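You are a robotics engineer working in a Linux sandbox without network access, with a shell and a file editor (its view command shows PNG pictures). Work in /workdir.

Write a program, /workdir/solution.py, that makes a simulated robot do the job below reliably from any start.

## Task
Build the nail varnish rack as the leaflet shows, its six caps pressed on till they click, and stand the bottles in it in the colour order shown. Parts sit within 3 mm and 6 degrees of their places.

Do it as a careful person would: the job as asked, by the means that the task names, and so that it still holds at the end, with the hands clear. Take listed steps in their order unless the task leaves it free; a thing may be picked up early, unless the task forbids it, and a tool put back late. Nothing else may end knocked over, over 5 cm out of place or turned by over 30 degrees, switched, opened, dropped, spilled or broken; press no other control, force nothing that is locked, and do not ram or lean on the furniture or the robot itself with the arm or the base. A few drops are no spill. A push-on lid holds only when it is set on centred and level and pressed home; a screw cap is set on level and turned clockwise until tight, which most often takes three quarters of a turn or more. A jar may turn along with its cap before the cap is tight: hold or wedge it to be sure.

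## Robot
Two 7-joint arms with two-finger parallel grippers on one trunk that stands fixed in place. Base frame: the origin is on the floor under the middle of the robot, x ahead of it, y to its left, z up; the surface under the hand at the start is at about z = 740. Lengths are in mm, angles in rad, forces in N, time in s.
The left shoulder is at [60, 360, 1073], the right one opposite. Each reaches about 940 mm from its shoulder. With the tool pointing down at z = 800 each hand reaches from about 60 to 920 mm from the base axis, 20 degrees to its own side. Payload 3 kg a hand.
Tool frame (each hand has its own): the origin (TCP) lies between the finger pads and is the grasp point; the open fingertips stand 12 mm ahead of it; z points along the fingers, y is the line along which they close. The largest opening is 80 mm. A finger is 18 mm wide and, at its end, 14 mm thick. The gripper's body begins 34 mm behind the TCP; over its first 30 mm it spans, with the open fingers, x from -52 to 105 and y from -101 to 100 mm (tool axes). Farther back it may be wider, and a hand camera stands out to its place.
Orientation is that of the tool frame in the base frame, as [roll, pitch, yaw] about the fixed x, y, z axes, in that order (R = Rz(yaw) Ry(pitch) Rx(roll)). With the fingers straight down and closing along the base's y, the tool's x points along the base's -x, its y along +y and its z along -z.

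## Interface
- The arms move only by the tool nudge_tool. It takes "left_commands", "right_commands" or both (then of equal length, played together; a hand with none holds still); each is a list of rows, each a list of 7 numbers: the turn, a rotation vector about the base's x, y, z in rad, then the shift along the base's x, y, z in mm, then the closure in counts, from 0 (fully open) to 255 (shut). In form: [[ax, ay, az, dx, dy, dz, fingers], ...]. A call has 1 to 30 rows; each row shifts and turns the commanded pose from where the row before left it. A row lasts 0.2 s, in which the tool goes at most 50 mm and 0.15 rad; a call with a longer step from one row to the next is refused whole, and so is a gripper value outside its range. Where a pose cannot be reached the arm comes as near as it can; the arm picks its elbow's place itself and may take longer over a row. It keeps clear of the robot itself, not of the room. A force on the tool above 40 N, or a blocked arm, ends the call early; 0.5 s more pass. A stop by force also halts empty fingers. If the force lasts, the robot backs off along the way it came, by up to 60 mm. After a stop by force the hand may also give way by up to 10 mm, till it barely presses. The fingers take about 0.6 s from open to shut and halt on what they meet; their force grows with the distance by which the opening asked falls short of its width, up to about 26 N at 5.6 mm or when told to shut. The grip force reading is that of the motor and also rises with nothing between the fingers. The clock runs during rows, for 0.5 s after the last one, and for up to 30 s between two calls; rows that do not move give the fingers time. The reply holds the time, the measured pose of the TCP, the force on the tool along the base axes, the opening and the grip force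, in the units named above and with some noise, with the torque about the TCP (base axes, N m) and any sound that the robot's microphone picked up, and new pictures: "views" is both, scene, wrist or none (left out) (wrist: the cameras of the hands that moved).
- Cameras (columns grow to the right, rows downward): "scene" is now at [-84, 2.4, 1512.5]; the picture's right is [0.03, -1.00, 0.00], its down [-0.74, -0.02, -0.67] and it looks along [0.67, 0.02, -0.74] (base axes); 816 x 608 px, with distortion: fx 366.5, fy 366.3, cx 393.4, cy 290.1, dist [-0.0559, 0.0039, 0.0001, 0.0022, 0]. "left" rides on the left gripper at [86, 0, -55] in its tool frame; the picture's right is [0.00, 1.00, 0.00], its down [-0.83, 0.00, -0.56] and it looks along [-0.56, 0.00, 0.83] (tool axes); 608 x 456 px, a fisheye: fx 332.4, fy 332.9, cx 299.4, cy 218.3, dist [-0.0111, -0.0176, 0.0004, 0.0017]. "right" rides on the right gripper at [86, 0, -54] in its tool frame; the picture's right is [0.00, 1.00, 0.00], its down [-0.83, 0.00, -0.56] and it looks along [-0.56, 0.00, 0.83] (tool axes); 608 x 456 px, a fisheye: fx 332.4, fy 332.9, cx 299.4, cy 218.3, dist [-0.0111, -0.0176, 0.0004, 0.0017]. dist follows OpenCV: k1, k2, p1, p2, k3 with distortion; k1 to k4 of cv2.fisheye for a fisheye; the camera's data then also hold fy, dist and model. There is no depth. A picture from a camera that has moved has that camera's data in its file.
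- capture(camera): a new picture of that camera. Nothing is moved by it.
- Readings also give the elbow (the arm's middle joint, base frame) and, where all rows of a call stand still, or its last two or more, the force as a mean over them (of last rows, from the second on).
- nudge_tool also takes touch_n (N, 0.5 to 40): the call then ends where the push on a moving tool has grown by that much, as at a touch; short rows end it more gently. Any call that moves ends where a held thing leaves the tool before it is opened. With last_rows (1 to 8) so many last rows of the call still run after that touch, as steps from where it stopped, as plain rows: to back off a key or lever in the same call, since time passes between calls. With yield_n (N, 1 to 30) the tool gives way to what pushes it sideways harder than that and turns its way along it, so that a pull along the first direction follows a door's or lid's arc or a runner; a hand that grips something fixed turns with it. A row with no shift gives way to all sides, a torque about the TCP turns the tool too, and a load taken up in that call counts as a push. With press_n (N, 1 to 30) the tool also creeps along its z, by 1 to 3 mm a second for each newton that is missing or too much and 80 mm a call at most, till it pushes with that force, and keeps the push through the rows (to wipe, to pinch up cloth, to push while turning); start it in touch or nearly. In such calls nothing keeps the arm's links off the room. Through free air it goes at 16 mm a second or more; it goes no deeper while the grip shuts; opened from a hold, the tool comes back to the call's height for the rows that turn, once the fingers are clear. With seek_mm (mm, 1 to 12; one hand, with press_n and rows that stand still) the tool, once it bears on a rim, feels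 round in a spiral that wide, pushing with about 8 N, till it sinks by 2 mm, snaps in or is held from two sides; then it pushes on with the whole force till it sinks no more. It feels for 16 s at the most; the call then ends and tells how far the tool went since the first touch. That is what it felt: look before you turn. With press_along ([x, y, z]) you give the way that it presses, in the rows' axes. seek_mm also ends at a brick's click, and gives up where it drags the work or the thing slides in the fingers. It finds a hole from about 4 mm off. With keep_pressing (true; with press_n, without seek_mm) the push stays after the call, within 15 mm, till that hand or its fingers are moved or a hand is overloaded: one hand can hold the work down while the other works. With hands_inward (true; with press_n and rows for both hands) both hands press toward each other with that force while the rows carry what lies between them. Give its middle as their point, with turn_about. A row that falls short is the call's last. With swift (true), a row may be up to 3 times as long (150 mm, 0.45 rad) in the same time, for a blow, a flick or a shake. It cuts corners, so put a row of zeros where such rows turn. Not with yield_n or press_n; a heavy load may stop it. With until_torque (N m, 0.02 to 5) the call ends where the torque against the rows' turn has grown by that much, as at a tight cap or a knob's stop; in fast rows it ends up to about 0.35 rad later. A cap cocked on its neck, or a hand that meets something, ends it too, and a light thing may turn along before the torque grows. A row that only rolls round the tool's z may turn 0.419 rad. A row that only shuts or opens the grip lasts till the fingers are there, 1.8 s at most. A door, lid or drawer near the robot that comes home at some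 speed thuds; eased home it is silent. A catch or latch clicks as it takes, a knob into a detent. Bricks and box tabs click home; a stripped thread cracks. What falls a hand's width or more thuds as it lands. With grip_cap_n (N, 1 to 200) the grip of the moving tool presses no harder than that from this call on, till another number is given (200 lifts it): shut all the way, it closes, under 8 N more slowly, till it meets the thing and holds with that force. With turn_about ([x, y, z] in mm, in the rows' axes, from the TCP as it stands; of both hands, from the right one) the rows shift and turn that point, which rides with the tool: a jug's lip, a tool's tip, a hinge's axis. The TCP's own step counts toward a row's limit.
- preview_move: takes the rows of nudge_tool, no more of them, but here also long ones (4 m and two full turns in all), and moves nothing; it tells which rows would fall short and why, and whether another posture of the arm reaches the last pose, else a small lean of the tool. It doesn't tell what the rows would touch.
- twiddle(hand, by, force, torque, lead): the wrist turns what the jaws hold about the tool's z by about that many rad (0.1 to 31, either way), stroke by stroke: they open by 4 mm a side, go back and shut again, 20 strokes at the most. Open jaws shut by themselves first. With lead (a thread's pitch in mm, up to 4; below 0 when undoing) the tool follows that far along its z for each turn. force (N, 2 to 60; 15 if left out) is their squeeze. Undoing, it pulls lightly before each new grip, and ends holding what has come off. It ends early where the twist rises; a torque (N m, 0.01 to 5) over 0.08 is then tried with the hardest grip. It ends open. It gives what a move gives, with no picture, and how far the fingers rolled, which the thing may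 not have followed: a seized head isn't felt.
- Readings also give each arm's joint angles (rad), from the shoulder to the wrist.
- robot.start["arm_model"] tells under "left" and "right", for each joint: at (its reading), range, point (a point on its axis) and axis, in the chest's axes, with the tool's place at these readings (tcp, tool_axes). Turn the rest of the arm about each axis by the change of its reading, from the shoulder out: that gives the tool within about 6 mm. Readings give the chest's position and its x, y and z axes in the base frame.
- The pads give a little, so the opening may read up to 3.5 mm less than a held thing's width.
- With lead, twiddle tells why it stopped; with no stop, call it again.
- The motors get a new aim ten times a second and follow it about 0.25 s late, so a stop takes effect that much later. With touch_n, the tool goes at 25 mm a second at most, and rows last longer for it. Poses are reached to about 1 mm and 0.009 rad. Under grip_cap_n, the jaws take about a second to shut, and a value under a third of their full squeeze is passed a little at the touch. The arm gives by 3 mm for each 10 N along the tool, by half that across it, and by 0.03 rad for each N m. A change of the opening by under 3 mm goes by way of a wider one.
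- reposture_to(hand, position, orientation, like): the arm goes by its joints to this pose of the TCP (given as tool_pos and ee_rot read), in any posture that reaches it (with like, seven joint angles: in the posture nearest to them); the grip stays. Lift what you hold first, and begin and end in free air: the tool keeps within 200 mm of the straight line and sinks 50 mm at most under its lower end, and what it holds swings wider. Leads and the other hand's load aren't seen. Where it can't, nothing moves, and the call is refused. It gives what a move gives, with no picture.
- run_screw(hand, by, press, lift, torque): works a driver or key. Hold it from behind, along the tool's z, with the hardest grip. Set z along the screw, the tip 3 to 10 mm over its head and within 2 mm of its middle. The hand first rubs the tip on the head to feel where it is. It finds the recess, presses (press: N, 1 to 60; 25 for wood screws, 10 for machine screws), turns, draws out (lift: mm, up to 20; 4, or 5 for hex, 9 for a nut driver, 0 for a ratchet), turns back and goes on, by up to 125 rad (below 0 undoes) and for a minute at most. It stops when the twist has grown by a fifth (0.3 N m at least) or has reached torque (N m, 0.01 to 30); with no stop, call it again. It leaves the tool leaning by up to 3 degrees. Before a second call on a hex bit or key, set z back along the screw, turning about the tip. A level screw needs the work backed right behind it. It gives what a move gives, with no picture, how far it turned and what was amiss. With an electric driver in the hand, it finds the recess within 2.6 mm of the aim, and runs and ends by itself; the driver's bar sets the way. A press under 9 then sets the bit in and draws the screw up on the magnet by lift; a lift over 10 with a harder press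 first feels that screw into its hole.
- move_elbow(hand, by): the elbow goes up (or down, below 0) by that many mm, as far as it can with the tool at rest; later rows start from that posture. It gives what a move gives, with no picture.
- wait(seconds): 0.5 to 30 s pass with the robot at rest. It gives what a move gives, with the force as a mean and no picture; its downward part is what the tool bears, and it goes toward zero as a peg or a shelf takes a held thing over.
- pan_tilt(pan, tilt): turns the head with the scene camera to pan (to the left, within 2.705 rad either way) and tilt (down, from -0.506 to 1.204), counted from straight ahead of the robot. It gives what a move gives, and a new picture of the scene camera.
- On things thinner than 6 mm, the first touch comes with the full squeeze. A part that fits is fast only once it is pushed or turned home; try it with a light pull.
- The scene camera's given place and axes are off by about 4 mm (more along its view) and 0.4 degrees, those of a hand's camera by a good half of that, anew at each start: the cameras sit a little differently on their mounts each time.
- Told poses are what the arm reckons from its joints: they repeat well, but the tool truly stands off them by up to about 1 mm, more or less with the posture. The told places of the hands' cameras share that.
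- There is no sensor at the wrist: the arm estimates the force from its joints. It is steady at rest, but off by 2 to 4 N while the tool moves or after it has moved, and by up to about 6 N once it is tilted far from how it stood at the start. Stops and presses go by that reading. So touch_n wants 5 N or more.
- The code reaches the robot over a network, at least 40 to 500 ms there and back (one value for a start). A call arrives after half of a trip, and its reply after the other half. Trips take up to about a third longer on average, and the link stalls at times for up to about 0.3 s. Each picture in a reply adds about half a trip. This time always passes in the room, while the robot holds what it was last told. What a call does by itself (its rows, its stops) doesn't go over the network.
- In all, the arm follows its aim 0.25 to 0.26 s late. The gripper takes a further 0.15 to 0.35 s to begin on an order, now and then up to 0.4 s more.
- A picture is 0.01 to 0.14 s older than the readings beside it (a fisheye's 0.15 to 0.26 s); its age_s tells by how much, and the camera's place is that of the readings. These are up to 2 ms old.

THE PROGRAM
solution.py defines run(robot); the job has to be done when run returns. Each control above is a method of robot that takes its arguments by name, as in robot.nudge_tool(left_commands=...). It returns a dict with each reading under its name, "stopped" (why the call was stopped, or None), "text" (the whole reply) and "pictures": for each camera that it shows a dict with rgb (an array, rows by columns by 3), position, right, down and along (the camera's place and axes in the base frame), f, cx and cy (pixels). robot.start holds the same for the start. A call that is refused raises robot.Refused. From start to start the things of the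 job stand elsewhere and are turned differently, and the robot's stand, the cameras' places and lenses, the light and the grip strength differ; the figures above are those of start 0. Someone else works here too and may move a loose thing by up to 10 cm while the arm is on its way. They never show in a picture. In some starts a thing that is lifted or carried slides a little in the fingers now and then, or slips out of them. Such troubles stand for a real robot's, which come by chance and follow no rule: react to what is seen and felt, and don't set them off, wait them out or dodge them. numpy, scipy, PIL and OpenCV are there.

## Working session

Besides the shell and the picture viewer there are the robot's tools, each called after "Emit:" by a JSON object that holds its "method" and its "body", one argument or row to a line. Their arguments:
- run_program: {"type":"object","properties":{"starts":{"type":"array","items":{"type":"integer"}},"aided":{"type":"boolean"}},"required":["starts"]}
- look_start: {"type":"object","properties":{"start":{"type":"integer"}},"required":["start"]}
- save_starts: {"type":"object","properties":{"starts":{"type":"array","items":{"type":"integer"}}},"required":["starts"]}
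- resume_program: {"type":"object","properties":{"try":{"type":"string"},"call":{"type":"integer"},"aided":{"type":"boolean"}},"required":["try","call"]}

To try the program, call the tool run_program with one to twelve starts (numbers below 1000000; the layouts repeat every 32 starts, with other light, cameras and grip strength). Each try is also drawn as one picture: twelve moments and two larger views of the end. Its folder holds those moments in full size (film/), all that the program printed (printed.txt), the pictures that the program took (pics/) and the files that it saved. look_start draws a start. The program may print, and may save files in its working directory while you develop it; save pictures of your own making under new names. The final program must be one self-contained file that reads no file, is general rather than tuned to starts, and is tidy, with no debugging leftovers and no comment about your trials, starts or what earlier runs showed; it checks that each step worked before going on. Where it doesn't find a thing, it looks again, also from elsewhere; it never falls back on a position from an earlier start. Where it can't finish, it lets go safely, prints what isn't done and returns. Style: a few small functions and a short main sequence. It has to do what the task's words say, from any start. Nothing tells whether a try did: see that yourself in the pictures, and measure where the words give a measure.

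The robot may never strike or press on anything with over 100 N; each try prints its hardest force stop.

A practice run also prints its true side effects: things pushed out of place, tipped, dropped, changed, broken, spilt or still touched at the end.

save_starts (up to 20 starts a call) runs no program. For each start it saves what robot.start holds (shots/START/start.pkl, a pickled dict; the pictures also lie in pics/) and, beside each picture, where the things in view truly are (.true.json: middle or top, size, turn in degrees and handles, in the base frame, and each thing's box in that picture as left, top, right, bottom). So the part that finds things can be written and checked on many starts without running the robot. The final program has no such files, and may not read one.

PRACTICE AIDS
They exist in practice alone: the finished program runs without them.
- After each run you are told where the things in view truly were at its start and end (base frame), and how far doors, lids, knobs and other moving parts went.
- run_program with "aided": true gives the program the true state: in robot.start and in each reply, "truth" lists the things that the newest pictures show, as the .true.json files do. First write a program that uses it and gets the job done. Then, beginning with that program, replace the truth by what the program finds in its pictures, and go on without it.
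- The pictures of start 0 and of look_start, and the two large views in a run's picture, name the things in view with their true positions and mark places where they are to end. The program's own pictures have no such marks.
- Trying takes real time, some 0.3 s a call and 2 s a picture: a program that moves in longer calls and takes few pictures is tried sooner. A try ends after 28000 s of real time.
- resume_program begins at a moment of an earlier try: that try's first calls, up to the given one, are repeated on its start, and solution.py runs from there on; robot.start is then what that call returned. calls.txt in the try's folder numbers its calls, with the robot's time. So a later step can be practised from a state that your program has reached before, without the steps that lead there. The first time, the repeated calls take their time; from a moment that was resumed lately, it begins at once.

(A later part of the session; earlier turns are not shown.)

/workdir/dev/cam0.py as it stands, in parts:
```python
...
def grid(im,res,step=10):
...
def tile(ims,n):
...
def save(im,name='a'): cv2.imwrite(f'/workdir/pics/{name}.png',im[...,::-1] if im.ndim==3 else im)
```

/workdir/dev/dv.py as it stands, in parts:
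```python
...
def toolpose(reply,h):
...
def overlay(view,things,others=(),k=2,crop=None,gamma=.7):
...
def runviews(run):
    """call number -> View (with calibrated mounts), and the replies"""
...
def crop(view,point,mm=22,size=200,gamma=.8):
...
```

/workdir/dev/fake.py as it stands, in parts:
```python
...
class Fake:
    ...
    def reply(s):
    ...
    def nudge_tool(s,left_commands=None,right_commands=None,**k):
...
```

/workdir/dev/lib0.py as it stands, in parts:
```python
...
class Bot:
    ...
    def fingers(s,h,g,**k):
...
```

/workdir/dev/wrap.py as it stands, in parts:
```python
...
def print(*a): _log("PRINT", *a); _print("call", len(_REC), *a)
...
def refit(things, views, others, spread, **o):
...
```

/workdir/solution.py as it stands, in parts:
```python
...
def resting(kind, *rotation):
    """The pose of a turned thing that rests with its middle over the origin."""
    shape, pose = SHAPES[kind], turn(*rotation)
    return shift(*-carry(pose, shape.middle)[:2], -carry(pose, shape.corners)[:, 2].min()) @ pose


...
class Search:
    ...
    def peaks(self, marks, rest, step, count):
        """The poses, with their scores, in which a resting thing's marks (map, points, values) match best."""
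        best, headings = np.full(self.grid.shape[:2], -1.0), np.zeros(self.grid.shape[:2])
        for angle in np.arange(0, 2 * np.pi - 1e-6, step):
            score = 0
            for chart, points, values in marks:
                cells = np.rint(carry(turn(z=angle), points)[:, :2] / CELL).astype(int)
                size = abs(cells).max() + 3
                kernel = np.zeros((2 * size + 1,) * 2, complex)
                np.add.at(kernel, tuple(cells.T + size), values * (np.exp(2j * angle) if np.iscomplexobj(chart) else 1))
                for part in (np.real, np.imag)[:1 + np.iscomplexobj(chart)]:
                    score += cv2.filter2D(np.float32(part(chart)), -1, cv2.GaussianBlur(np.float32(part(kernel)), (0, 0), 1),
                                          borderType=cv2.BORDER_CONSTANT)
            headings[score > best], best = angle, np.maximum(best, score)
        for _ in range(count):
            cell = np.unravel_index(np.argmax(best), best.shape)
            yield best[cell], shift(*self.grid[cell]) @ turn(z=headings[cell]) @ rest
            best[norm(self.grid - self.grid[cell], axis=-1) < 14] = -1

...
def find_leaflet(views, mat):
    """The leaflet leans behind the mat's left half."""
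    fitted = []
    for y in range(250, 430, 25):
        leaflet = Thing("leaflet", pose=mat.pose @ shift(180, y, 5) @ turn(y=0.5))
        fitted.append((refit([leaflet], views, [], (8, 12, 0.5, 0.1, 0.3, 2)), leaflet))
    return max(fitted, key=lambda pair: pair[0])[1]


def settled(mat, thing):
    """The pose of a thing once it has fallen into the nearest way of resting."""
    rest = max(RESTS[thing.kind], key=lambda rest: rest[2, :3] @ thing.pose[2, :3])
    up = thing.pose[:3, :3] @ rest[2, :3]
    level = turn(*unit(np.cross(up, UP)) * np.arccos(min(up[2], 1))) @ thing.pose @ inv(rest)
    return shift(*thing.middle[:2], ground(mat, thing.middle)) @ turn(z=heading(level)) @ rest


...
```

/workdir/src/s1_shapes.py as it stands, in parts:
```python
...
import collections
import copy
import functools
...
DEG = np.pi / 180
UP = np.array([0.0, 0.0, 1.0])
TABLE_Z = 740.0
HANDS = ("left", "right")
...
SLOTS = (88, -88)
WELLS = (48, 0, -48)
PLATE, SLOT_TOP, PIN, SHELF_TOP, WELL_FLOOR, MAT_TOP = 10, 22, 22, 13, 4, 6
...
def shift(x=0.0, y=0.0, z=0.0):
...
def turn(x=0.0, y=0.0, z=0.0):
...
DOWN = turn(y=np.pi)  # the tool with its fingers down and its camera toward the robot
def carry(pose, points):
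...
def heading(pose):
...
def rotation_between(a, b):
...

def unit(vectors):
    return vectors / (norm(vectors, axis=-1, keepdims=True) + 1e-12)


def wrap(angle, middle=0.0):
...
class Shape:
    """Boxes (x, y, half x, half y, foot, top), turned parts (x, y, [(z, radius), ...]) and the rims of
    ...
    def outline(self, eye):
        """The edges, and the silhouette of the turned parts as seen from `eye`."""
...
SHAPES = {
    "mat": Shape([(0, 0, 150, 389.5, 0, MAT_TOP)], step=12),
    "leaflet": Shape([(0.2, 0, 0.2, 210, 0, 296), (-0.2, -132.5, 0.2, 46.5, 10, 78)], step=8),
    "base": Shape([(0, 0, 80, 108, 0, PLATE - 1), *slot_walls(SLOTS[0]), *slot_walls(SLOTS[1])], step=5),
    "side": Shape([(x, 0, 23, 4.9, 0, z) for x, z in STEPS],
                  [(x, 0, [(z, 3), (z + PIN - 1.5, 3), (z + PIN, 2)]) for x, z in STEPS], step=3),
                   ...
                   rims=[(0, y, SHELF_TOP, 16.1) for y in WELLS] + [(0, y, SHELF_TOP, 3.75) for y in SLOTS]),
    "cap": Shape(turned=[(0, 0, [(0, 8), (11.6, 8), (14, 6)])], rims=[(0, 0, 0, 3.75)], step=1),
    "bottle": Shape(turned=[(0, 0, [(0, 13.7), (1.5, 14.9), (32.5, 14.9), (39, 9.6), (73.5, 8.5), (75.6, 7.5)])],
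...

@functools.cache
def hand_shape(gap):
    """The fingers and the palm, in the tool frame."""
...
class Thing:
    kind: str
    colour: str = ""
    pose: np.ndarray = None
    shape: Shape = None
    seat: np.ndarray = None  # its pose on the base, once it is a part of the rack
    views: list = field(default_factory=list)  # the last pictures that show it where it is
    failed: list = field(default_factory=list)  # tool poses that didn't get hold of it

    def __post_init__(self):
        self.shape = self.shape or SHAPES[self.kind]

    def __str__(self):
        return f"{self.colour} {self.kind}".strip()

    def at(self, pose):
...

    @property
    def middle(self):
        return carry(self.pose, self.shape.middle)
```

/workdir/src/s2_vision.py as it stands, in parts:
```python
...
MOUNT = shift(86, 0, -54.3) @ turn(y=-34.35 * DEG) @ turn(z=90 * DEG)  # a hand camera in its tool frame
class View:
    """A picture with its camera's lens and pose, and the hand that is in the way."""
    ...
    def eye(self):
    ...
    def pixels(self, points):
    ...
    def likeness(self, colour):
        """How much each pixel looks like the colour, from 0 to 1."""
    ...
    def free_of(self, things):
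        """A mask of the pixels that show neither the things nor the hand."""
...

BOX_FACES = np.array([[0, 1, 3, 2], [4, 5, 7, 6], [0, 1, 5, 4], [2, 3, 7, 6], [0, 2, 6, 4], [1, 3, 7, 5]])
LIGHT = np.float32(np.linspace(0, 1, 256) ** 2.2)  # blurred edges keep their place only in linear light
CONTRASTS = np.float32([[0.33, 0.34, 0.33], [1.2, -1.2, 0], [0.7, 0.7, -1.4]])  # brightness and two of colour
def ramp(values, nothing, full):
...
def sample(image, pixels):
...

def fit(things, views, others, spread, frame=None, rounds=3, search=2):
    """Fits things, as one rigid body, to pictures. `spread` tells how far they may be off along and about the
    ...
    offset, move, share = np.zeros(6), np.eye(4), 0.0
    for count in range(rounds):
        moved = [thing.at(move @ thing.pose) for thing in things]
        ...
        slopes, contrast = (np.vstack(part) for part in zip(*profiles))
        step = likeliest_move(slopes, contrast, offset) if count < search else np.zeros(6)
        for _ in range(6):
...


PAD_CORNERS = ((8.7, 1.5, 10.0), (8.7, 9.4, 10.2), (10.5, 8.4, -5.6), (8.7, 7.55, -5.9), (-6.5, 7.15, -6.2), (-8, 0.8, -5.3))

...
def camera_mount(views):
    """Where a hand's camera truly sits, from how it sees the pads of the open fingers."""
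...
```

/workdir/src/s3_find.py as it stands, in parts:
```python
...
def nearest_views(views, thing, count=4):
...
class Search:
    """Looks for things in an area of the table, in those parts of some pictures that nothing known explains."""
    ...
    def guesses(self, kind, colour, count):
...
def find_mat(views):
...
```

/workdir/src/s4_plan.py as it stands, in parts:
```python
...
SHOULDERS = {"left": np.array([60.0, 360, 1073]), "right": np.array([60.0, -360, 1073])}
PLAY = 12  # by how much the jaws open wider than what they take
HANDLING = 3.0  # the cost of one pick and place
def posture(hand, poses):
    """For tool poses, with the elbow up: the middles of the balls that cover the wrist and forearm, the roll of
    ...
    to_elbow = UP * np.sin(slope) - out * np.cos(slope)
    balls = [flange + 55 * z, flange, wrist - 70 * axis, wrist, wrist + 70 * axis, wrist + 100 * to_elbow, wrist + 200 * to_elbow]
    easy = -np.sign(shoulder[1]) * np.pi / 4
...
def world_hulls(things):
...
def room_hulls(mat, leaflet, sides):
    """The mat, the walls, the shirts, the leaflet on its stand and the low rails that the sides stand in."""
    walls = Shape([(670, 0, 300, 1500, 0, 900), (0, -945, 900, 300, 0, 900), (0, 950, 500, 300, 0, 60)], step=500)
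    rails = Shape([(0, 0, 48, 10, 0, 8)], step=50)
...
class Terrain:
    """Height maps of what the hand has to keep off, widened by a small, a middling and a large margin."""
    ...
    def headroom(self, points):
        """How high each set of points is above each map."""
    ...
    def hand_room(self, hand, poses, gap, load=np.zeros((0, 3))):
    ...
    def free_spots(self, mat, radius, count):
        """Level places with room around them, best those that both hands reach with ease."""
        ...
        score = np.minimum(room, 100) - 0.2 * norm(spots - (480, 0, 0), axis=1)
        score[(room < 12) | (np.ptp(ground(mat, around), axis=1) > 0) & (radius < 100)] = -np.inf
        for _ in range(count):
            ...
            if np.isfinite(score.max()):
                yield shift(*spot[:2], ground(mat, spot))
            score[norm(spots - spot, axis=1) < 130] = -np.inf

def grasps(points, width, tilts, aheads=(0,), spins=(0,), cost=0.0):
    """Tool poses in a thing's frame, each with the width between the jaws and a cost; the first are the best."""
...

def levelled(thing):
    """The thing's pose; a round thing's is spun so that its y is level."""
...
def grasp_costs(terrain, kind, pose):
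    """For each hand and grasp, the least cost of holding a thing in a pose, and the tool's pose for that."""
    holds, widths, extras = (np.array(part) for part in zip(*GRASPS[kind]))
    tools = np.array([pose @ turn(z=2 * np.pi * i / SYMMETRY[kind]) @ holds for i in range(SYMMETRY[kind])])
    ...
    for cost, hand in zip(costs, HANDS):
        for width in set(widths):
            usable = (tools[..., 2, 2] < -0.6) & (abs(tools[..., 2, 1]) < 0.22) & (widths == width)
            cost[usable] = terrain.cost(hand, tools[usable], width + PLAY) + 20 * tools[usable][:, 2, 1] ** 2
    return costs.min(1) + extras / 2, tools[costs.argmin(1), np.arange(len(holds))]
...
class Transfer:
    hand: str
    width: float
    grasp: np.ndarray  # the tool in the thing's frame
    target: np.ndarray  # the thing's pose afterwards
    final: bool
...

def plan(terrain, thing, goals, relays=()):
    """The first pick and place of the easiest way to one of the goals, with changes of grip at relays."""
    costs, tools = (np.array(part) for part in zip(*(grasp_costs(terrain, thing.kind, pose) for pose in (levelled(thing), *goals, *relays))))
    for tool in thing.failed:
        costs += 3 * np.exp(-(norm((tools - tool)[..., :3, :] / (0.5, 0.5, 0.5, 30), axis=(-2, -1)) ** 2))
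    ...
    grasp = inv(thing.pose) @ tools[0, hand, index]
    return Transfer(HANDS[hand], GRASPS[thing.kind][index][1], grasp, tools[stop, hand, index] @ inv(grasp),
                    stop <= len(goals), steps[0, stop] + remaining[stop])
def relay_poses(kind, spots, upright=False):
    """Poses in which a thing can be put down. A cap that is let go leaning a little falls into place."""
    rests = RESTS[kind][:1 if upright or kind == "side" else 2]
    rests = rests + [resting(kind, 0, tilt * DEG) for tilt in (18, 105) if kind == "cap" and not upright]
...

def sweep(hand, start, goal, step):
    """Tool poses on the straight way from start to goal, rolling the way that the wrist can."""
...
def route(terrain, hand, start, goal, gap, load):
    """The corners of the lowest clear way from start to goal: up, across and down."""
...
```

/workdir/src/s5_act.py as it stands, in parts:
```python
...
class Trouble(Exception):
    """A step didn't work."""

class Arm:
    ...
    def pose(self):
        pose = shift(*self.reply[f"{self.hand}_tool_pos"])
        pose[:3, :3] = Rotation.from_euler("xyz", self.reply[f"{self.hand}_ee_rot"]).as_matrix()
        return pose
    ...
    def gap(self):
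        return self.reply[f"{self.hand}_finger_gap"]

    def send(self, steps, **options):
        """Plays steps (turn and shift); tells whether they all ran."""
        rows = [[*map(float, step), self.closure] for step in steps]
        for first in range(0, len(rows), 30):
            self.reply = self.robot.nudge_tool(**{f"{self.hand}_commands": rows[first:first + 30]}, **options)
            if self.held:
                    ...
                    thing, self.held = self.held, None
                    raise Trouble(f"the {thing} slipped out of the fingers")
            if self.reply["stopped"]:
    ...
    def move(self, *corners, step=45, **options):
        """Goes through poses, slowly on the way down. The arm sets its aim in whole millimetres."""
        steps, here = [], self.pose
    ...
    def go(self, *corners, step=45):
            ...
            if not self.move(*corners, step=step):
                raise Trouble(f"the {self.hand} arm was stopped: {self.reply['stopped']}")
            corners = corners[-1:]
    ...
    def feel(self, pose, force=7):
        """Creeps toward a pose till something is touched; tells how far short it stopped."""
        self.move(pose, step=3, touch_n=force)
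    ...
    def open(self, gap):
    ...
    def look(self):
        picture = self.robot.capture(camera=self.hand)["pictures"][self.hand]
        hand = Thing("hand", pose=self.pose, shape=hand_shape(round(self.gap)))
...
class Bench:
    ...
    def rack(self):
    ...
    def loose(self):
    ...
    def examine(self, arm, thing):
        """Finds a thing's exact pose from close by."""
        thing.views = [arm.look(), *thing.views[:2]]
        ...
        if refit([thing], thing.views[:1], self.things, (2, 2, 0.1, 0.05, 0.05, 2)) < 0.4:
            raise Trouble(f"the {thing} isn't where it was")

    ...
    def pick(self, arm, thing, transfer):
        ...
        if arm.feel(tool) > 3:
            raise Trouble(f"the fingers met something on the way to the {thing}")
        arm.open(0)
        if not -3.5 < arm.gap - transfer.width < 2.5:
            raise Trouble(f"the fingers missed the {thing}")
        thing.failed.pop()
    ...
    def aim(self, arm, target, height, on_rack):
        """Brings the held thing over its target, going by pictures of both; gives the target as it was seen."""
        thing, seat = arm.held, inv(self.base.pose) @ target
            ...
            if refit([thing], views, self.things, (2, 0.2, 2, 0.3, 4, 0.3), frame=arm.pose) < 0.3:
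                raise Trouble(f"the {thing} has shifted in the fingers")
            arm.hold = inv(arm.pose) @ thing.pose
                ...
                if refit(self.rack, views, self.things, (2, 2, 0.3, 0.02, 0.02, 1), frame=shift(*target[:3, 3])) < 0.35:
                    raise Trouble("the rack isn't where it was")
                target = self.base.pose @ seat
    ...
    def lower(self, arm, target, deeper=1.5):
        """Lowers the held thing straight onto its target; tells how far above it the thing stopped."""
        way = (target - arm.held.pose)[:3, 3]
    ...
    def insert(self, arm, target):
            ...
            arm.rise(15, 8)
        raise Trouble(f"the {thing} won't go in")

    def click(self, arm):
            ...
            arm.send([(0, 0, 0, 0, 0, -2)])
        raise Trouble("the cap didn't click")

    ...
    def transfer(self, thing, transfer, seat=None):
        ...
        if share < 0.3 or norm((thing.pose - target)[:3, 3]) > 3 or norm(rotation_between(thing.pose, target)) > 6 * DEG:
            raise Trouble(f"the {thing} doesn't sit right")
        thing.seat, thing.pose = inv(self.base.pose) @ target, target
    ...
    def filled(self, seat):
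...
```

View /workdir/pics/a.png

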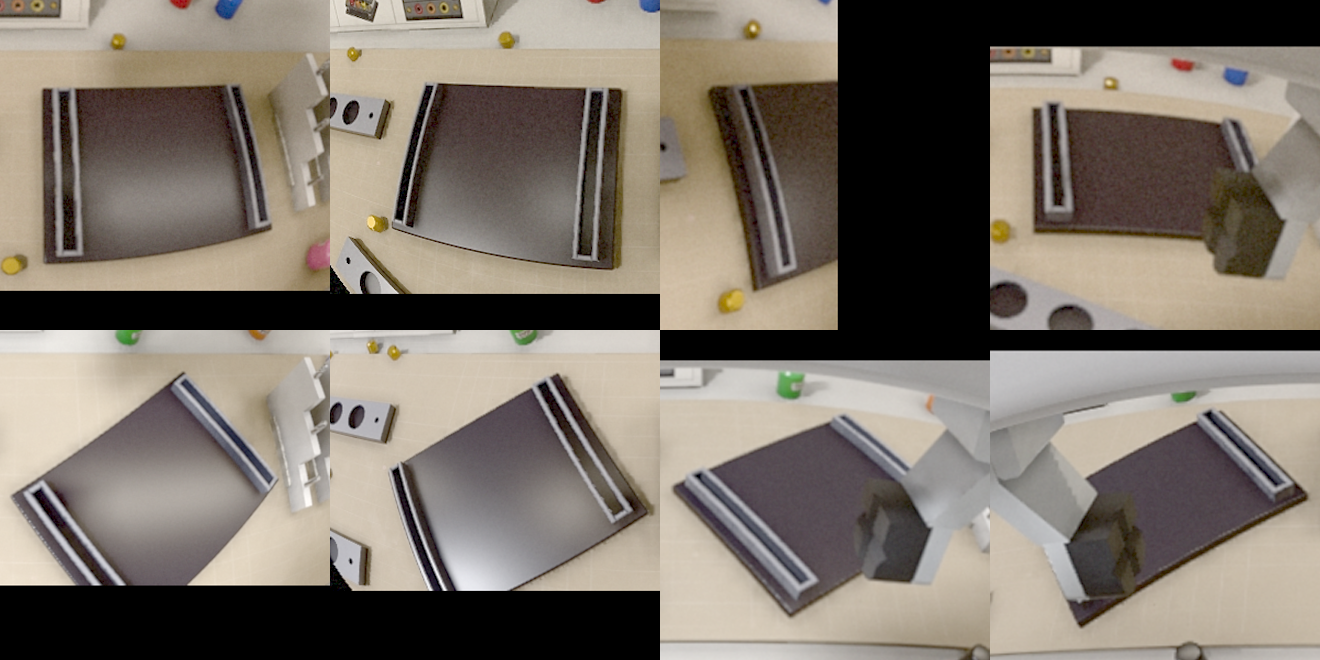

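```bash
cd /workdir && cat > dev/stats.py <<'P'
import re,sys,glob,collections,numpy as np
S=collections.defaultdict(list); L=collections.defaultdict(list)
for f in [g for a in sys.argv[1:] for g in sorted(glob.glob(f'runs/{a}*/log.txt'))]:
    for l in open(f):
        m=re.match(r'\d+   fit (\w+) (?:\w+ )?([a-z]+) (\d+) share ([\d.]+)',l)
        if m: S[m[1],m[2],m[3]=='1'].append(float(m[4]))
        m=re.match(r'\d+ transfer (?:\w+ )?(\w+) (?:left|right) (\w+)',l)
        if m: k=m[1],m[2]
        m=re.match(r'\d+   lower short ([-\d.]+)',l)
        if m: L[k].append(float(m[1]))
for k,v in sorted(S.items()): print(k,len(v),np.sort(v)[:5],np.percentile(v,[25,50,90]).round(2))
for k,v in sorted(L.items()): print(k,len(v),dict(sorted(collections.Counter(int(round(x)) for x in v).items())))
P
python3 dev/stats.py 010; grep -B3 -A1 "heard" runs/010_start70/log.txt | cut -c1-150 | head -24; grep -E "survey [0-9]" runs/010_start74/log.txt | head -1 | grep -o "white[^;]*"
cat > /tmp/b.py <<'P'
exec(open('dev/dv.py').read())
import re
SHAPES['cap']=Shape(turned=[(0, 0, [(0, 8), (11.6, 8), (14, 6)])], rims=eval(sys.argv[1]), step=1)
cases=[]
for run in ['010_start74','010_start87','010_start70']:
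    V,R=runviews(run); seen={}
    for l in open(f'runs/{run}/log.txt'):
        m=re.match(r'(\d+)   fit examine gold cap.* at \[(.*?)\]',l)
        if m and int(m[1]) not in (283,307,329,364,387,410): seen[int(m[1])]=np.array(m[2].split(),float)+(0,0,7)
    cases+=[(run[-2:],n,V[n],p) for n,p in seen.items()]
ims=[]
for r,n,v,p in cases:
    res=[]; t0=time.time()
    for tilt,az in [(0,0),(180,0)]+[(t,a) for t in (45,90,135) for a in range(0,360,45)]:
        t=Thing('cap','gold',shift(*p)@turn(z=az*DEG)@turn(y=tilt*DEG)@shift(z=-7))
        s=refit([t],[v],[],(1.5,1.5,.3,12,12,12)); res.append((s,np.arccos(t.pose[2,2])/DEG,t))
    res.sort(key=lambda x:-x[0]); b=res[0]; o=next(x for x in res if x[2].pose[:3,2]@b[2].pose[:3,2]<.85)
    print(r,n,'%.2f T%.0f | %.2f T%.0f'%(*b[:2],*o[:2]),'%.1fs'%(time.time()-t0),end=' ;; ')
    ims.append(overlay(v,[b[2]],k=3,crop=30).copy())
save(tile(ims,8))
P
python3 /tmp/b.py "[(0,0,0,3.75)]"; echo; echo; python3 /tmp/b.py "[(0,0,0,3.75),(0,0,0,8),(0,0,11.6,8),(0,0,14,6)]"
```

```text
('aim', 'base', False) 60 [0.44 0.48 0.49 0.5  0.5 ] [0.55 0.58 0.69]
('aim', 'base', True) 5 [0.62 0.64 0.65 0.67 0.71] [0.64 0.65 0.69]
('aim', 'bottle', True) 19 [0.3  0.6  0.6  0.61 0.62] [0.62 0.67 0.72]
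('aim', 'cap', True) 57 [0.48 0.5  0.52 0.52 0.6 ] [0.66 0.75 0.82]
('aim', 'shelf', True) 11 [0.7  0.72 0.75 0.75 0.76] [0.75 0.77 0.84]
('aim', 'side', True) 10 [0.66 0.66 0.66 0.67 0.68] [0.66 0.68 0.71]
('examine', 'bottle', True) 48 [0.49 0.56 0.56 0.56 0.57] [0.64 0.7  0.79]
('examine', 'cap', True) 170 [0.34 0.35 0.36 0.36 0.37] [0.58 0.65 0.73]
('examine', 'shelf', True) 22 [0.08 0.61 0.62 0.62 0.62] [0.62 0.73 0.82]
('examine', 'side', True) 16 [0.68 0.69 0.69 0.7  0.7 ] [0.7  0.72 0.75]
('find_mat', 'mat', True) 8 [0.55 0.57 0.6  0.63 0.67] [0.59 0.65 0.75]
('transfer', 'bottle', False) 13 [0.54 0.56 0.57 0.57 0.57] [0.57 0.58 0.62]
('transfer', 'bottle', True) 13 [0.09 0.63 0.68 0.69 0.69] [0.69 0.69 0.77]
('transfer', 'cap', False) 21 [0.52 0.54 0.56 0.58 0.58] [0.59 0.6  0.66]
('transfer', 'cap', True) 21 [0.55 0.57 0.57 0.61 0.63] [0.64 0.67 0.81]
('transfer', 'shelf', False) 10 [0.54 0.57 0.63 0.66 0.67] [0.64 0.67 0.72]
('transfer', 'shelf', True) 10 [0.79 0.8  0.81 0.82 0.83] [0.81 0.83 0.86]
('transfer', 'side', False) 8 [0.47 0.61 0.66 0.68 0.68] [0.65 0.68 0.71]
('transfer', 'side', True) 8 [0.58 0.7  0.73 0.75 0.76] [0.72 0.76 0.77]
('bottle', 'SEAT') 13 {-1: 1, 0: 7, 1: 5}
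('bottle', 'relay') 5 {-1: 1, 0: 4}
('cap', 'SEAT') 29 {0: 1, 1: 10, 2: 8, 3: 1, 6: 1, 7: 2, 9: 2, 10: 4}
('cap', 'relay') 26 {-1: 1, 0: 24, 1: 1}
('shelf', 'SEAT') 10 {0: 6, 1: 4}
('side', 'SEAT') 10 {0: 5, 1: 2, 10: 2, 11: 1}
149   fit aim base 6 share 0.49 [-0.7 0.7 0.2] [-0.0 -0.0 0.6] at [661.2 28.5 745.9] ERR [-0.7 0.4 -0.1] tilt 0/0 yaw +0.2
152     > nudge_tool ['stopped in row 10 (left hand): the force on the tool changed by as much as was asked; the commanded pose now l']
152   lower short 0.5 off [1.2 1.0] F [1.0 -0.6 2.0] gap 15.1
154     > nudge_tool ['heard: snap']
157   fit transfer gold cap 7 share 0.56 [1.3 0.7 -0.3] [0.0 -0.0 -0.3] at [574.3 74.4 794.9] ERR [-251.7 -195.6 51.9] tilt 0/26
--
167   fit aim base 7 share 0.59 [-1.5 -0.4 0.3] [0.0 -0.0 -0.1] at [660.8 28.3 745.9] ERR [-1.2 0.2 -0.1] tilt 0/0 yaw -0.2
170     > nudge_tool ['stopped in row 10 (left hand): the force on the tool changed by as much as was asked; the commanded pose now l']
170   lower short 1.1 off [1.4 0.1] F [-0.9 0.4 1.4] gap 14.8
173     > nudge_tool ['heard: snap']
176   fit transfer gold cap 8 share 0.63 [1.2 0.0 0.1] [-0.0 -0.0 -0.0] at [674.5 -70.4 794.6] ERR [-151.5 -340.4 51.6] tilt 0/26
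--
186   fit aim base 8 share 0.57 [-0.3 0.4 -0.4] [0.0 -0.0 -0.0] at [661.7 28.7 745.6] ERR [-0.3 0.7 -0.4] tilt 0/0 yaw -0.3
188     > nudge_tool ['stopped in row 10 (left hand): the force on the tool changed by as much as was asked; the commanded pose now l']
188   lower short 1.3 off [0.5 -0.5] F [-1.9 -0.8 1.5] gap 15.1
191     > nudge_tool ['heard: snap']
194   fit transfer gold cap 9 share 0.60 [0.7 -0.0 -0.1] [-0.0 -0.0 0.1] at [612.3 100.7 822.8] ERR [-213.7 -169.3 79.8] tilt 0/26
--
204   fit aim base 9 share 0.60 [-0.9 0.0 0.0] [-0.0 0.0 0.0] at [661.7 28.7 745.6] ERR [-0.3 0.7 -0.4] tilt 0/0 yaw -0.2
207     > nudge_tool ['stopped in row 10 (left hand): the force on the tool changed by as much as was asked; the commanded pose now l']
207   lower short 1.4 off [0.2 0.6] F [-0.8 -1.3 1.9] gap 15.0
211     > nudge_tool ['heard: snap']
214   fit transfer gold cap 10 share 0.60 [1.0 -0.2 -0.2] [0.0 -0.0 0.0] at [713.0 -43.9 822.1] ERR [-113.0 -314.0 79.1] tilt 0/26
--
white bottle [995 553 755] T90 0.30
74 40 0.55 T42 | 0.50 T2 0.9s ;; 74 52 0.50 T85 | 0.50 T4 1.0s ;; 74 134 0.52 T4 | 0.45 T89 1.0s ;; 74 152 0.66 T3 | 0.57 T66 1.0s ;; 74 172 0.67 T4 | 0.62 T89 0.9s ;; 74 190 0.52 T8 | 0.45 T89 0.7s ;; 74 209 0.77 T88 | 0.67 T8 1.0s ;; 74 259 0.84 T88 | 0.69 T31 1.0s ;; 74 351 0.82 T87 | 0.70 T31 1.0s ;; 87 56 0.64 T7 | 0.50 T84 0.9s ;; 87 69 0.82 T2 | 0.67 T98 1.0s ;; 87 150 0.76 T5 | 0.65 T86 0.9s ;; 87 171 0.75 T1 | 0.57 T74 0.9s ;; 87 194 0.77 T5 | 0.64 T86 0.9s ;; 87 213 0.39 T83 | 0.38 T0 0.8s ;; 87 236 0.66 T8 | 0.54 T82 0.9s ;; 87 255 0.68 T3 | 0.58 T87 1.0s ;; 87 280 0.79 T30 | 0.70 T155 1.0s ;; 87 334 0.77 T180 | 0.73 T9 0.9s ;; 70 142 0.74 T5 | 0.64 T88 0.9s ;; 70 160 0.77 T4 | 0.68 T89 0.9s ;; 70 179 0.63 T3 | 0.57 T98 0.7s ;; 70 197 0.78 T5 | 0.67 T86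 0.8s ;; 70 217 0.77 T3 | 0.64 T92 0.8s ;; 70 236 0.78 T24 | 0.68 T98 0.8s ;; 

74 40 0.56 T42 | 0.53 T1 1.4s ;; 74 52 0.58 T2 | 0.48 T130 1.3s ;; 74 134 0.63 T1 | 0.46 T91 1.3s ;; 74 152 0.65 T1 | 0.54 T172 1.4s ;; 74 172 0.61 T1 | 0.56 T179 1.4s ;; 74 190 0.60 T1 | 0.45 T139 1.3s ;; 74 209 0.73 T87 | 0.63 T94 1.4s ;; 74 259 0.75 T91 | 0.63 T101 1.5s ;; 74 351 0.71 T89 | 0.64 T104 1.4s ;; 87 56 0.64 T1 | 0.51 T179 1.4s ;; 87 69 0.78 T1 | 0.67 T180 1.5s ;; 87 150 0.72 T1 | 0.66 T179 1.4s ;; 87 171 0.74 T1 | 0.59 T180 1.0s ;; 87 194 0.70 T1 | 0.62 T177 1.0s ;; 87 213 0.48 T2 | 0.35 T92 1.0s ;; 87 236 0.61 T1 | 0.51 T178 1.4s ;; 87 255 0.67 T1 | 0.62 T179 1.5s ;; 87 280 0.67 T29 | 0.67 T157 1.3s ;; 87 334 0.81 T179 | 0.67 T2 1.1s ;; 70 142 0.74 T0 | 0.68 T180 1.2s ;; 70 160 0.73 T0 | 0.64 T176 1.5s ;; 70 179 0.64 T1 | 0.56 T179 1.2s ;; 70 197 0.72 T0 | 0.70 T180 1.1s ;; 70 217 0.74 T1 | 0.67 T179 1.1s ;; 70 236 0.70 T26 | 0.58 T172 1.4s ;; 
```

View /workdir/pics/a.png

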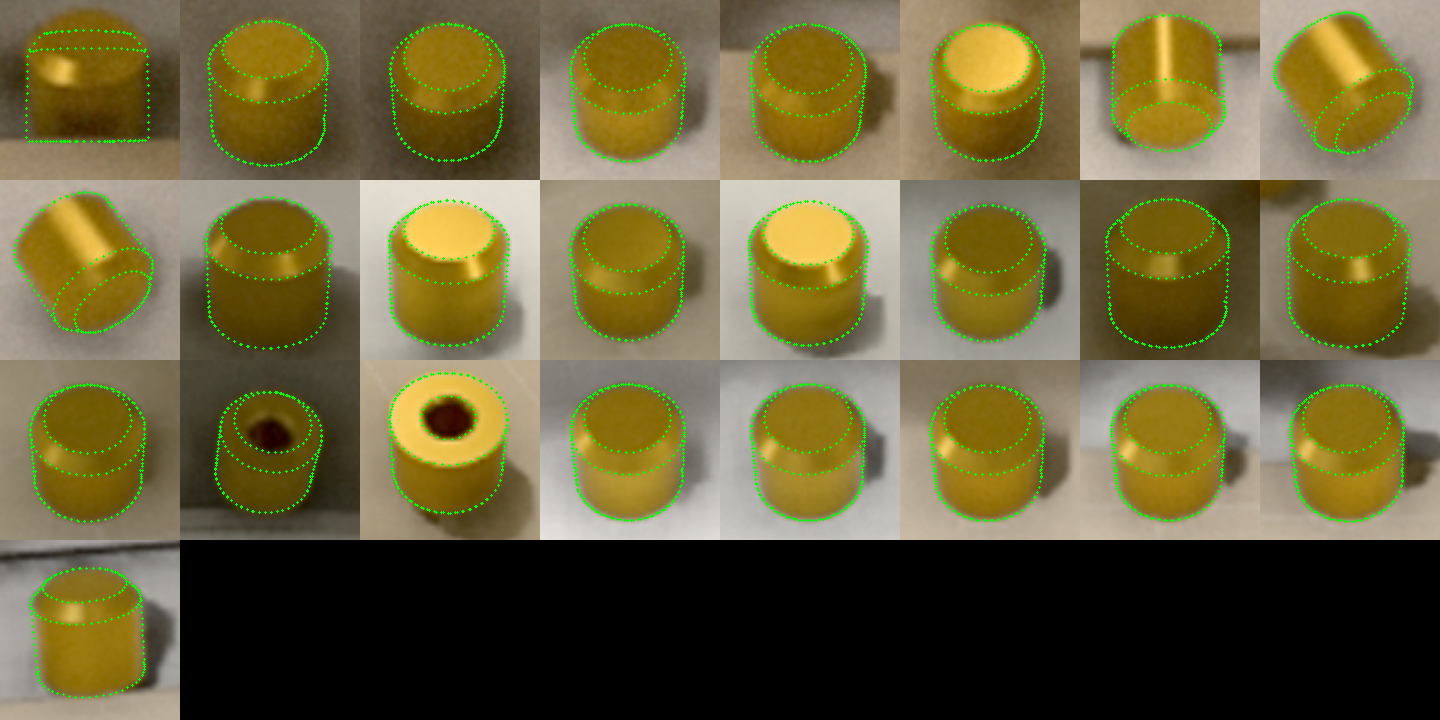

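```bash
cd /workdir && cat > /tmp/a.py <<'P'
exec(open('dev/dv.py').read())
V,R=runviews('010_start74'); views=[v for n,v in V.items() if 3<n<=20]
p=np.array([397,-179,778.]); t=Thing('bottle','white',shift(397,-179,740))
vs=nearest_views(views,t); print(len(vs),refit([t],vs,[],(3,3,.3,.1,.1,4)),t.middle)
ims=[]
for v in vs:
    ims.append(crop(v,p,60,240))
    for c in ('white','black'):
        w=copy.copy(v); w.rgb=np.uint8(np.dstack([255*v.likeness(c)*v.free_of([])]*3)); ims.append(crop(w,p,60,240))
save(tile(ims,6))
mat=find_mat(views); print(mat.pose[:3,3])
s=Search(views,[],mat.pose[:2,3]-(400,640),mat.pose[:2,3]+(350,600))
for sc,pose in s.guesses('bottle','white',7): print('%.2f'%sc,pose[:3,3].round(),pose[2,2].round())
for run in ['010_start74','010_start87','010_start70','010_start84']:
    st,rec=pickle.load(open(f'runs/{run}/rec.pkl','rb'))
    print([max(abs(r[h+'_joint angles'][2]) for _,_,r in rec if h+'_joint angles' in r) for h in HANDS],collections.Counter(a for a,_,_ in rec))
P
python3 /tmp/a.py
```

```text
3 0.6898578283284293 [ 397.65 -179.79  777.55]
[668.02  20.14 739.99]
0.74 [721. 390.  15.] 0.0
0.70 [749. 334.  15.] 0.0
0.69 [749. 283.  15.] 0.0
0.67 [536.  52.  15.] 0.0
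0.66 [594. 428.  15.] 0.0
0.66 [681. 418.  15.] 0.0
0.65 [749. 235.  15.] 0.0
0.55 [706. 304.   0.] 1.0
0.53 [706. 262.   0.] 1.0
0.45 [394. 610.   0.] 1.0
0.45 [598. 610.   0.] 1.0
0.44 [418. 610.   0.] 1.0
0.44 [676. 610.   0.] 1.0
0.44 [631. 610.   0.] 1.0
[1.021, 0.965] Counter({'nudge_tool': 257, 'capture': 91, 'reposture_to': 3})
[1.468, 2.41] Counter({'nudge_tool': 309, 'capture': 99, 'reposture_to': 2})
[1.997, 0.649] Counter({'nudge_tool': 326, 'capture': 85, 'reposture_to': 1})
[2.005, 0.885] Counter({'nudge_tool': 577, 'capture': 166, 'reposture_to': 1})
```

View /workdir/pics/a.png

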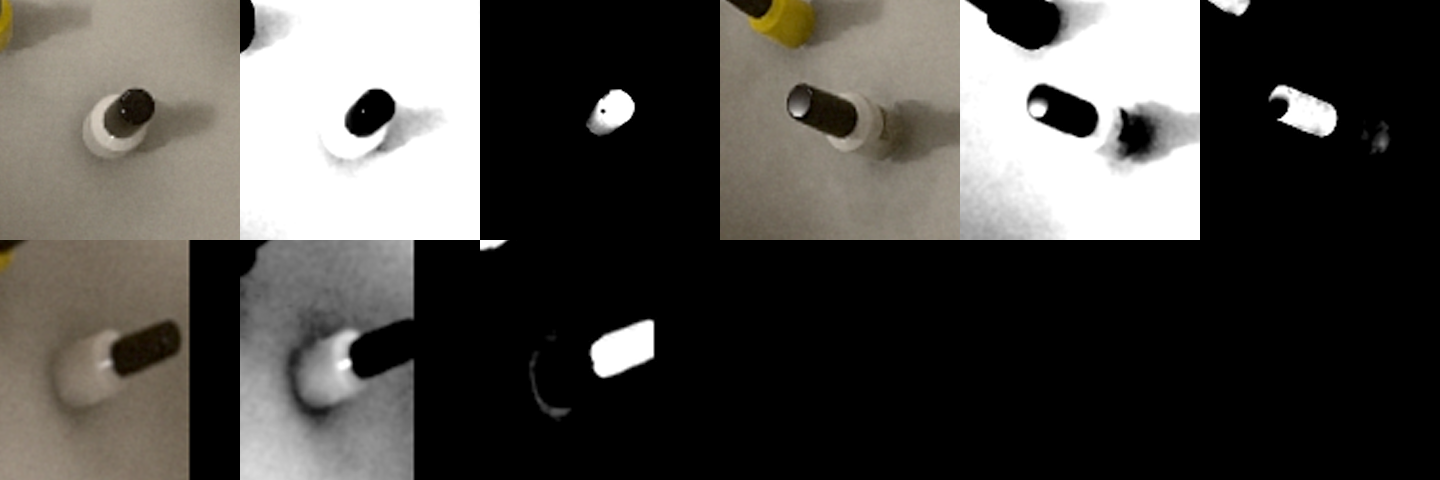

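```bash
cd /workdir && cat > dev/swivel.py <<'P'
exec(open('dev/dv.py').read())
for run in [g for a in sys.argv[1:] for g in sorted(glob.glob(f'runs/{a}*/rec.pkl'))]:
    st,rec=pickle.load(open(run,'rb'))
    for h in HANDS:
        rows=[]
        for n,(a,k,r) in enumerate(rec):
            if h+'_commands' in k or k.get('hand')==h:
                T=toolpose(r,h); balls,roll,strain=posture(h,T[None]); w=balls[0,3]-SHOULDERS[h]; e=r[h+'_elbow']-SHOULDERS[h]
                u=unit(w); s=unit(np.cross(UP,u)); v=np.cross(u,s); rows.append((n+1,np.arctan2(e@s,e@v)/DEG,r[h+'_elbow'][2],*r[h+'_joint angles'],*T[:3,3],roll[0]))
        rows=np.array(rows); i=np.argmax(abs(rows[:,1]))
        print(run[5:-8],h,'swivel pct',np.percentile(abs(rows[:,1]),[50,90,100]).round(),'min elbow z',rows[:,2].min(),'worst',rows[i].round(1))
P
python3 dev/swivel.py 010; grep -h reposture runs/010*/log.txt | cut -c1-200
```

```text
010_start70 left swivel pct [10. 17. 41.] min elbow z 1113.1 worst [  37.    41.3 1327.    -2.     0.8    2.     2.5   -0.6    1.3    0.4  419.5  401.1  989.9   -0.1]
010_start70 right swivel pct [ 8. 18. 26.] min elbow z 1135.1 worst [ 390.   -26.1 1207.9    0.3    0.9    0.5    1.1   -0.4    1.2    0.9  699.4   55.3  923.3   -0.8]
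010_start74 left swivel pct [21. 32. 40.] min elbow z 1101.1 worst [ 128.    39.5 1171.1    0.     1.1    0.7    1.2   -0.7    1.1   -0.8  735.2   25.3  850.9   -1.1]
010_start74 right swivel pct [ 9. 25. 52.] min elbow z 1049.1 worst [  32.   -52.2 1136.9    0.2    1.2    0.9    1.4   -0.2    1.2   -1.9  393.2  208.1  802.2    2.2]
010_start84 left swivel pct [19. 34. 39.] min elbow z 1145.9 worst [ 670.    39.3 1334.1   -1.8    0.7    2.     2.5   -0.6    1.3    0.7  418.1  301.   989.6    0.1]
010_start84 right swivel pct [18. 19. 38.] min elbow z 1064.9 worst [ 640.   -38.5 1064.9   -0.3    1.4    0.6    0.7   -0.6    1.1   -3.   850.4 -373.8  755.7    3.1]
010_start87 left swivel pct [22. 45. 46.] min elbow z 1116.8 worst [ 261.    46.3 1172.1   -0.     1.1    0.9    1.2   -0.8    1.2    0.3  736.4   11.8  888.6   -0. ]
010_start87 right swivel pct [13. 33. 52.] min elbow z 1064.9 worst [ 172.   -51.8 1122.9    0.5    1.2    0.9    1.2   -1.     1.     0.4  456.7  319.1  810.2    0. ]
```

```bash
cd /workdir && mkdir -p old && cp -r src old/src_v1 && python3 - <<'P'
import re
s=open('src/s1_shapes.py').read()
s=s.replace('''"cap": Shape(turned=[(0, 0, [(0, 8), (11.6, 8), (14, 6)])], rims=[(0, 0, 0, 3.75)], step=1),''',
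'''"cap": Shape(turned=[(0, 0, [(0, 8), (11.6, 8), (14, 6)])], step=1,
                 rims=[(0, 0, 0, 3.75), (0, 0, 0, 8), (0, 0, 11.6, 8), (0, 0, 14, 6)]),''')
s=s.replace('''    failed: list = field(default_factory=list)  # tool poses that didn't get hold of it
''','')
s=s.replace('''def unit(vectors):''','''def apart(a, b):
    """The distance and the angle in degrees between two poses."""
    return np.array([norm((b - a)[:3, 3]), norm(rotation_between(a, b)) / DEG])


def unit(vectors):''')
s=s.replace('''        return carry(self.pose, self.shape.middle)
''','''        return carry(self.pose, self.shape.middle)

    @property
    def points(self):
        return carry(self.pose, np.r_[self.shape.corners, self.shape.edges[:, :3]])

    def holds(self, points, margin=0.0):
        return self.shape.holds(carry(inv(self.pose), points), margin)


# Each part with its pose on the base, in the leaflet's order.
LEAFLET = ([Thing("side", "", shift(0, y, PLATE)) for y in SLOTS]
           + [Thing("shelf", "", shift(x, 0, PLATE + z)) for x, z in STEPS]
           + [Thing("cap", "gold", shift(x, y, PLATE + z + SHELF_TOP)) for x, z in STEPS for y in SLOTS]
           + [Thing("bottle", colour, shift(x, y, PLATE + z + WELL_FLOOR))
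              for (x, z), row in zip(STEPS, ROWS) for y, colour in zip(WELLS, row)])
''')
open('src/s1_shapes.py','w').write(s)

s=open('src/s2_vision.py').read()
s=s.replace('''def fit(things, views, others, spread, frame=None, rounds=3, search=2):''','''def fit(things, views, others, spread, frame=None):''')
s=s.replace("for count in range(rounds):","for searching in (True, True, False):").replace("if count < search else","if searching else")
s=s.replace('''PAD_CORNERS =''','''def hole_seen(view, thing):
    """1 where a cap's hole faces the camera and shows dark, -1 where it ought to and doesn't, else 0."""
    if thing.kind != "cap" or thing.pose[:3, 2] @ unit(view.eye - thing.middle) > -0.35:
        return 0
    inner, outer = np.median(sample(view.rgb[..., 1], view.pixels(carry(thing.pose, np.array([1.5 * RING, 5.8 * RING])))), axis=1)
    return 1 if inner < 0.7 * outer else -1


def refit(things, views, others, spread, frame=None, guesses=()):
    """Moves things to where the pictures show them, trying further guesses at the pose of the first one too.
    Gives the share of their edges that was found."""
    others, fitted = [other for other in others if other not in things], []
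    for pose in (things[0].pose, *guesses):
        jump = pose @ inv(things[0].pose)
        move, share = fit([thing.at(jump @ thing.pose) for thing in things], views, others, spread, frame)
        merit = share + 0.015 * (not fitted) + 0.08 * sum(hole_seen(view, things[0].at(move @ pose)) for view in views[:1])
        fitted.append((merit, share, move @ jump))
    _, share, move = max(fitted, key=lambda result: result[0])
    for thing in things:
        thing.pose = move @ thing.pose
    return share


PAD_CORNERS =''')
s=s.replace('''BOX_FACES =''','''RING = np.array([turn(z=angle * DEG)[:3, 1] for angle in range(0, 360, 30)])
BOX_FACES =''')
open('src/s2_vision.py','w').write(s)
P
cat > src/s3_find.py <<'P'
# ---------------------------------------------------------------- finding things

CELL = 3.0  # of the maps of the table
FOUND = 0.42  # the share of a thing's edges that shows it to be there
LEANING = (4, 4, 6, 7, 7, 5)  # how far the pose of a thing may be off that leans on something


def resting(kind, *rotation):
    """The pose of a turned thing that rests with its middle over the origin."""
    shape, pose = SHAPES[kind], turn(*rotation)
    return shift(*-carry(pose, shape.middle)[:2], -carry(pose, shape.corners)[:, 2].min()) @ pose


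RESTS = {kind: [resting(kind)] for kind in SHAPES}
RESTS["bottle"] += [resting("bottle", 0, np.pi / 2)]
RESTS["cap"] += [resting("cap", 0, np.pi / 2), resting("cap", 0, np.pi)]
RESTS["side"] += [resting("side", np.pi / 2), resting("side", -np.pi / 2)]
CAP_TUMBLES = [shift(z=7) @ turn(*turn(z=way * DEG)[:3, 0] * tilt * DEG) @ shift(z=-7)
               for tilt, way in [*itertools.product((45, 90, 135), range(0, 360, 45)), (180, 0)]]


def ground(floors, points):
    """The height under points of the table, or of the flat things that lie on it there."""
    z = np.full(points.shape[:-1], TABLE_Z)
    for floor in floors:
        local = carry(turn(z=-heading(floor.pose)), points - floor.pose[:3, 3])
        for low, high in floor.shape.boxes:
            z = np.maximum(z, (floor.pose[2, 3] + high[2]) * ((local > low) & (local < high))[..., :2].all(-1))
    return z


def slack(mat, thing):
    """How far a thing's pose may be off; across the mat's edge it may lean too."""
    leaning = np.ptp(ground([mat], thing.points + 3 * unit(thing.points - thing.middle))) > 0
    return (3, 3, 3, 3, 3, 4) if leaning else (3, 3, 0.3, 0.1, 0.1, 4)


def settled(mat, thing):
    """The pose of a thing once it has fallen into the nearest way of resting."""
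    rest = max(RESTS[thing.kind], key=lambda rest: rest[2, :3] @ thing.pose[2, :3])
    up = thing.pose[:3, :3] @ rest[2, :3]
    level = turn(*unit(np.cross(up, UP)) * np.arccos(min(up[2], 1))) @ thing.pose @ inv(rest)
    return shift(*thing.middle[:2], ground([mat], thing.middle)) @ turn(z=heading(level)) @ rest


def best_views(views, things, others):
    """The nearest of the pictures that show a good part of the things."""
    others, shape = [other for other in others if other not in things], things[0].shape
    views = sorted(views, key=lambda view: norm(view.eye - things[0].middle))
    return list(itertools.islice((view for view in views if len(view.outline(things, others)[0]) * shape.step > 3.5 * shape.radius), 4))


def has_its_colour(thing):
    body = carry(thing.pose, 0.7 * thing.shape.high[0] * RING + 0.4 * thing.shape.high * UP)[None]
    return not thing.colour or np.mean([sample(view.likeness(thing.colour), view.pixels(body)) for view in thing.views]) > 0.25


def located(things, views, others, mat):
    """Fits things to the best of the pictures, and tells whether they are there."""
    first = things[0]
    first.views = best_views(views, things, others)
    if not first.views or not has_its_colour(first):
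        return False
    share = refit(things, first.views, others, slack(mat, first))
    if 0.2 < share < FOUND + 0.1:
        tumbles = [first.pose @ tumble for tumble in CAP_TUMBLES if first.kind == "cap"]
        share = max(share, refit(things, first.views[:3], others, LEANING, guesses=tumbles) - 0.05)
    return share > FOUND


class Search:
    """Looks for things on the table and on some floors, in those parts of pictures that nothing known explains."""

    def __init__(self, views, known, floors, low, high):
        self.views, self.known, self.floors = views, list(known), floors
        self.masks = [view.free_of([thing for thing in known if thing not in floors]) for view in views]
        self.grid = np.dstack(np.meshgrid(*(np.arange(a, b, CELL) for a, b in zip(low, high)), 0.0, indexing="ij"))
        self.grid[..., 2] = ground(floors, self.grid)
        self.places, self.colours = {}, {}

    def claim(self, things):
        self.known += things
        self.masks = [mask * view.free_of(things) for mask, view in zip(self.masks, self.views)]

    def chart(self, what, height):
        """A map of a colour at a height, or of the edges there as complex numbers that tell their direction."""
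        if height not in self.places:
            self.places[height] = [np.float32(view.pixels(self.grid + height * UP)) for view in self.views]
        if what not in self.colours:
            self.colours = {key: images for key, images in self.colours.items() if key == "black"}
            self.colours[what] = [np.float32(view.rgb) @ CONTRASTS.T if what == "edges" else view.likeness(what) for view in self.views]
        total, weights = 0, 0.02
        for view, mask, places, image in zip(self.views, self.masks, self.places[height], self.colours[what]):
            flat, rays = sample(image, places), np.float32(view.eye - self.grid - height * UP)
            if what == "edges":
                flat = ((cv2.Sobel(flat, -1, 0, 1) + 1j * cv2.Sobel(flat, -1, 1, 0)) ** 2).sum(-1)
                flat = -flat / (abs(flat) + 40 ** 2)
            weight = sample(mask, places) / (1 + ((rays[..., 0] ** 2 + rays[..., 1] ** 2) / rays[..., 2] ** 2) ** 2)
            total, weights = total + weight * flat, weights + weight
        return total / weights

    def peaks(self, marks, rest, step, count):
        """The poses, with their scores, in which a resting thing's marks (map, points, values) match best."""
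        best, headings = np.full(self.grid.shape[:2], -1.0), np.zeros(self.grid.shape[:2])
        for angle in np.arange(0, 360, step) * DEG:
            score = 0
            for chart, points, values in marks:
                cells = np.rint(carry(turn(z=angle), points)[:, :2] / CELL).astype(int)
                size = abs(cells).max() + 3
                kernel = np.zeros((2 * size + 1,) * 2, complex)
                np.add.at(kernel, tuple(cells.T + size), values * (np.exp(2j * angle) if np.iscomplexobj(chart) else 1))
                for part in (np.real, np.imag)[:1 + np.iscomplexobj(chart)]:
                    score += cv2.filter2D(np.float32(part(chart)), -1, cv2.GaussianBlur(np.float32(part(kernel)), (0, 0), 1))
            headings[score > best], best = angle, np.maximum(best, score)
        for _ in range(count):
            cell = np.unravel_index(np.argmax(best), best.shape)
            yield best[cell], shift(*self.grid[cell]) @ turn(z=headings[cell]) @ rest
            best[norm(self.grid - self.grid[cell], axis=-1) < 14] = -1

    def by_edges(self, things, count):
        """Scored guesses at the pose of the first of some things that rest over the origin."""
        above = View({"rgb": np.zeros((99, 99, 3)), "f": 100, "cx": 50, "cy": 50}, shift(z=1e4) @ turn(x=np.pi))
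        points, tangents = above.outline(things, [])
        levels, keep, marks = (points[:, 2] + 4) // 28, points[:, 2] > 3, []
        for level in np.unique(levels[keep]):
            here = keep & (levels == level)
            if here.sum() > 8:
                directions = (tangents[here, 0] + 1j * tangents[here, 1]) ** 2
                marks.append((self.chart("edges", np.median(points[here, 2]).round()), points[here], directions / keep.sum()))
        return list(self.peaks(marks, things[0].pose, 5, count))

    def by_colours(self, thing, count):
        """Scored guesses at the pose of a cap or bottle. White doesn't stand out from the table."""
        marks, standing = [], thing.pose[2, 2] > 0.9
        around = RING if standing else RING[::6]
        patches = [(thing.colour, 12, 15), (thing.colour, 24, 15), ("black", 48, 8), ("black", 66, 8)]
        patches = patches if thing.kind == "bottle" else [(thing.colour, 7, 8)]
        for what, z, radius in patches:
            middle, values = carry(thing.pose, z * UP), (0.3, 0) if what == "white" else (1, -1)
            marks.append((self.chart(what, middle[2].round()), middle + np.vstack([0.4 * radius * around, (radius + 12) * around]),
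                          np.repeat(values, len(around)) / len(around) / len(patches)))
        return list(self.peaks(marks, thing.pose, 360 if standing else 15, count))

    def guesses(self, kind, colour):
        things = [Thing(kind, colour, rest) for rest in RESTS[kind][:1 if kind == "cap" else None]]
        scored = [guess for thing in things for guess in (self.by_colours(thing, 15) if colour else self.by_edges([thing], 20))]
        return [pose for score, pose in sorted(scored, key=lambda guess: -guess[0]) if score > 0.2]

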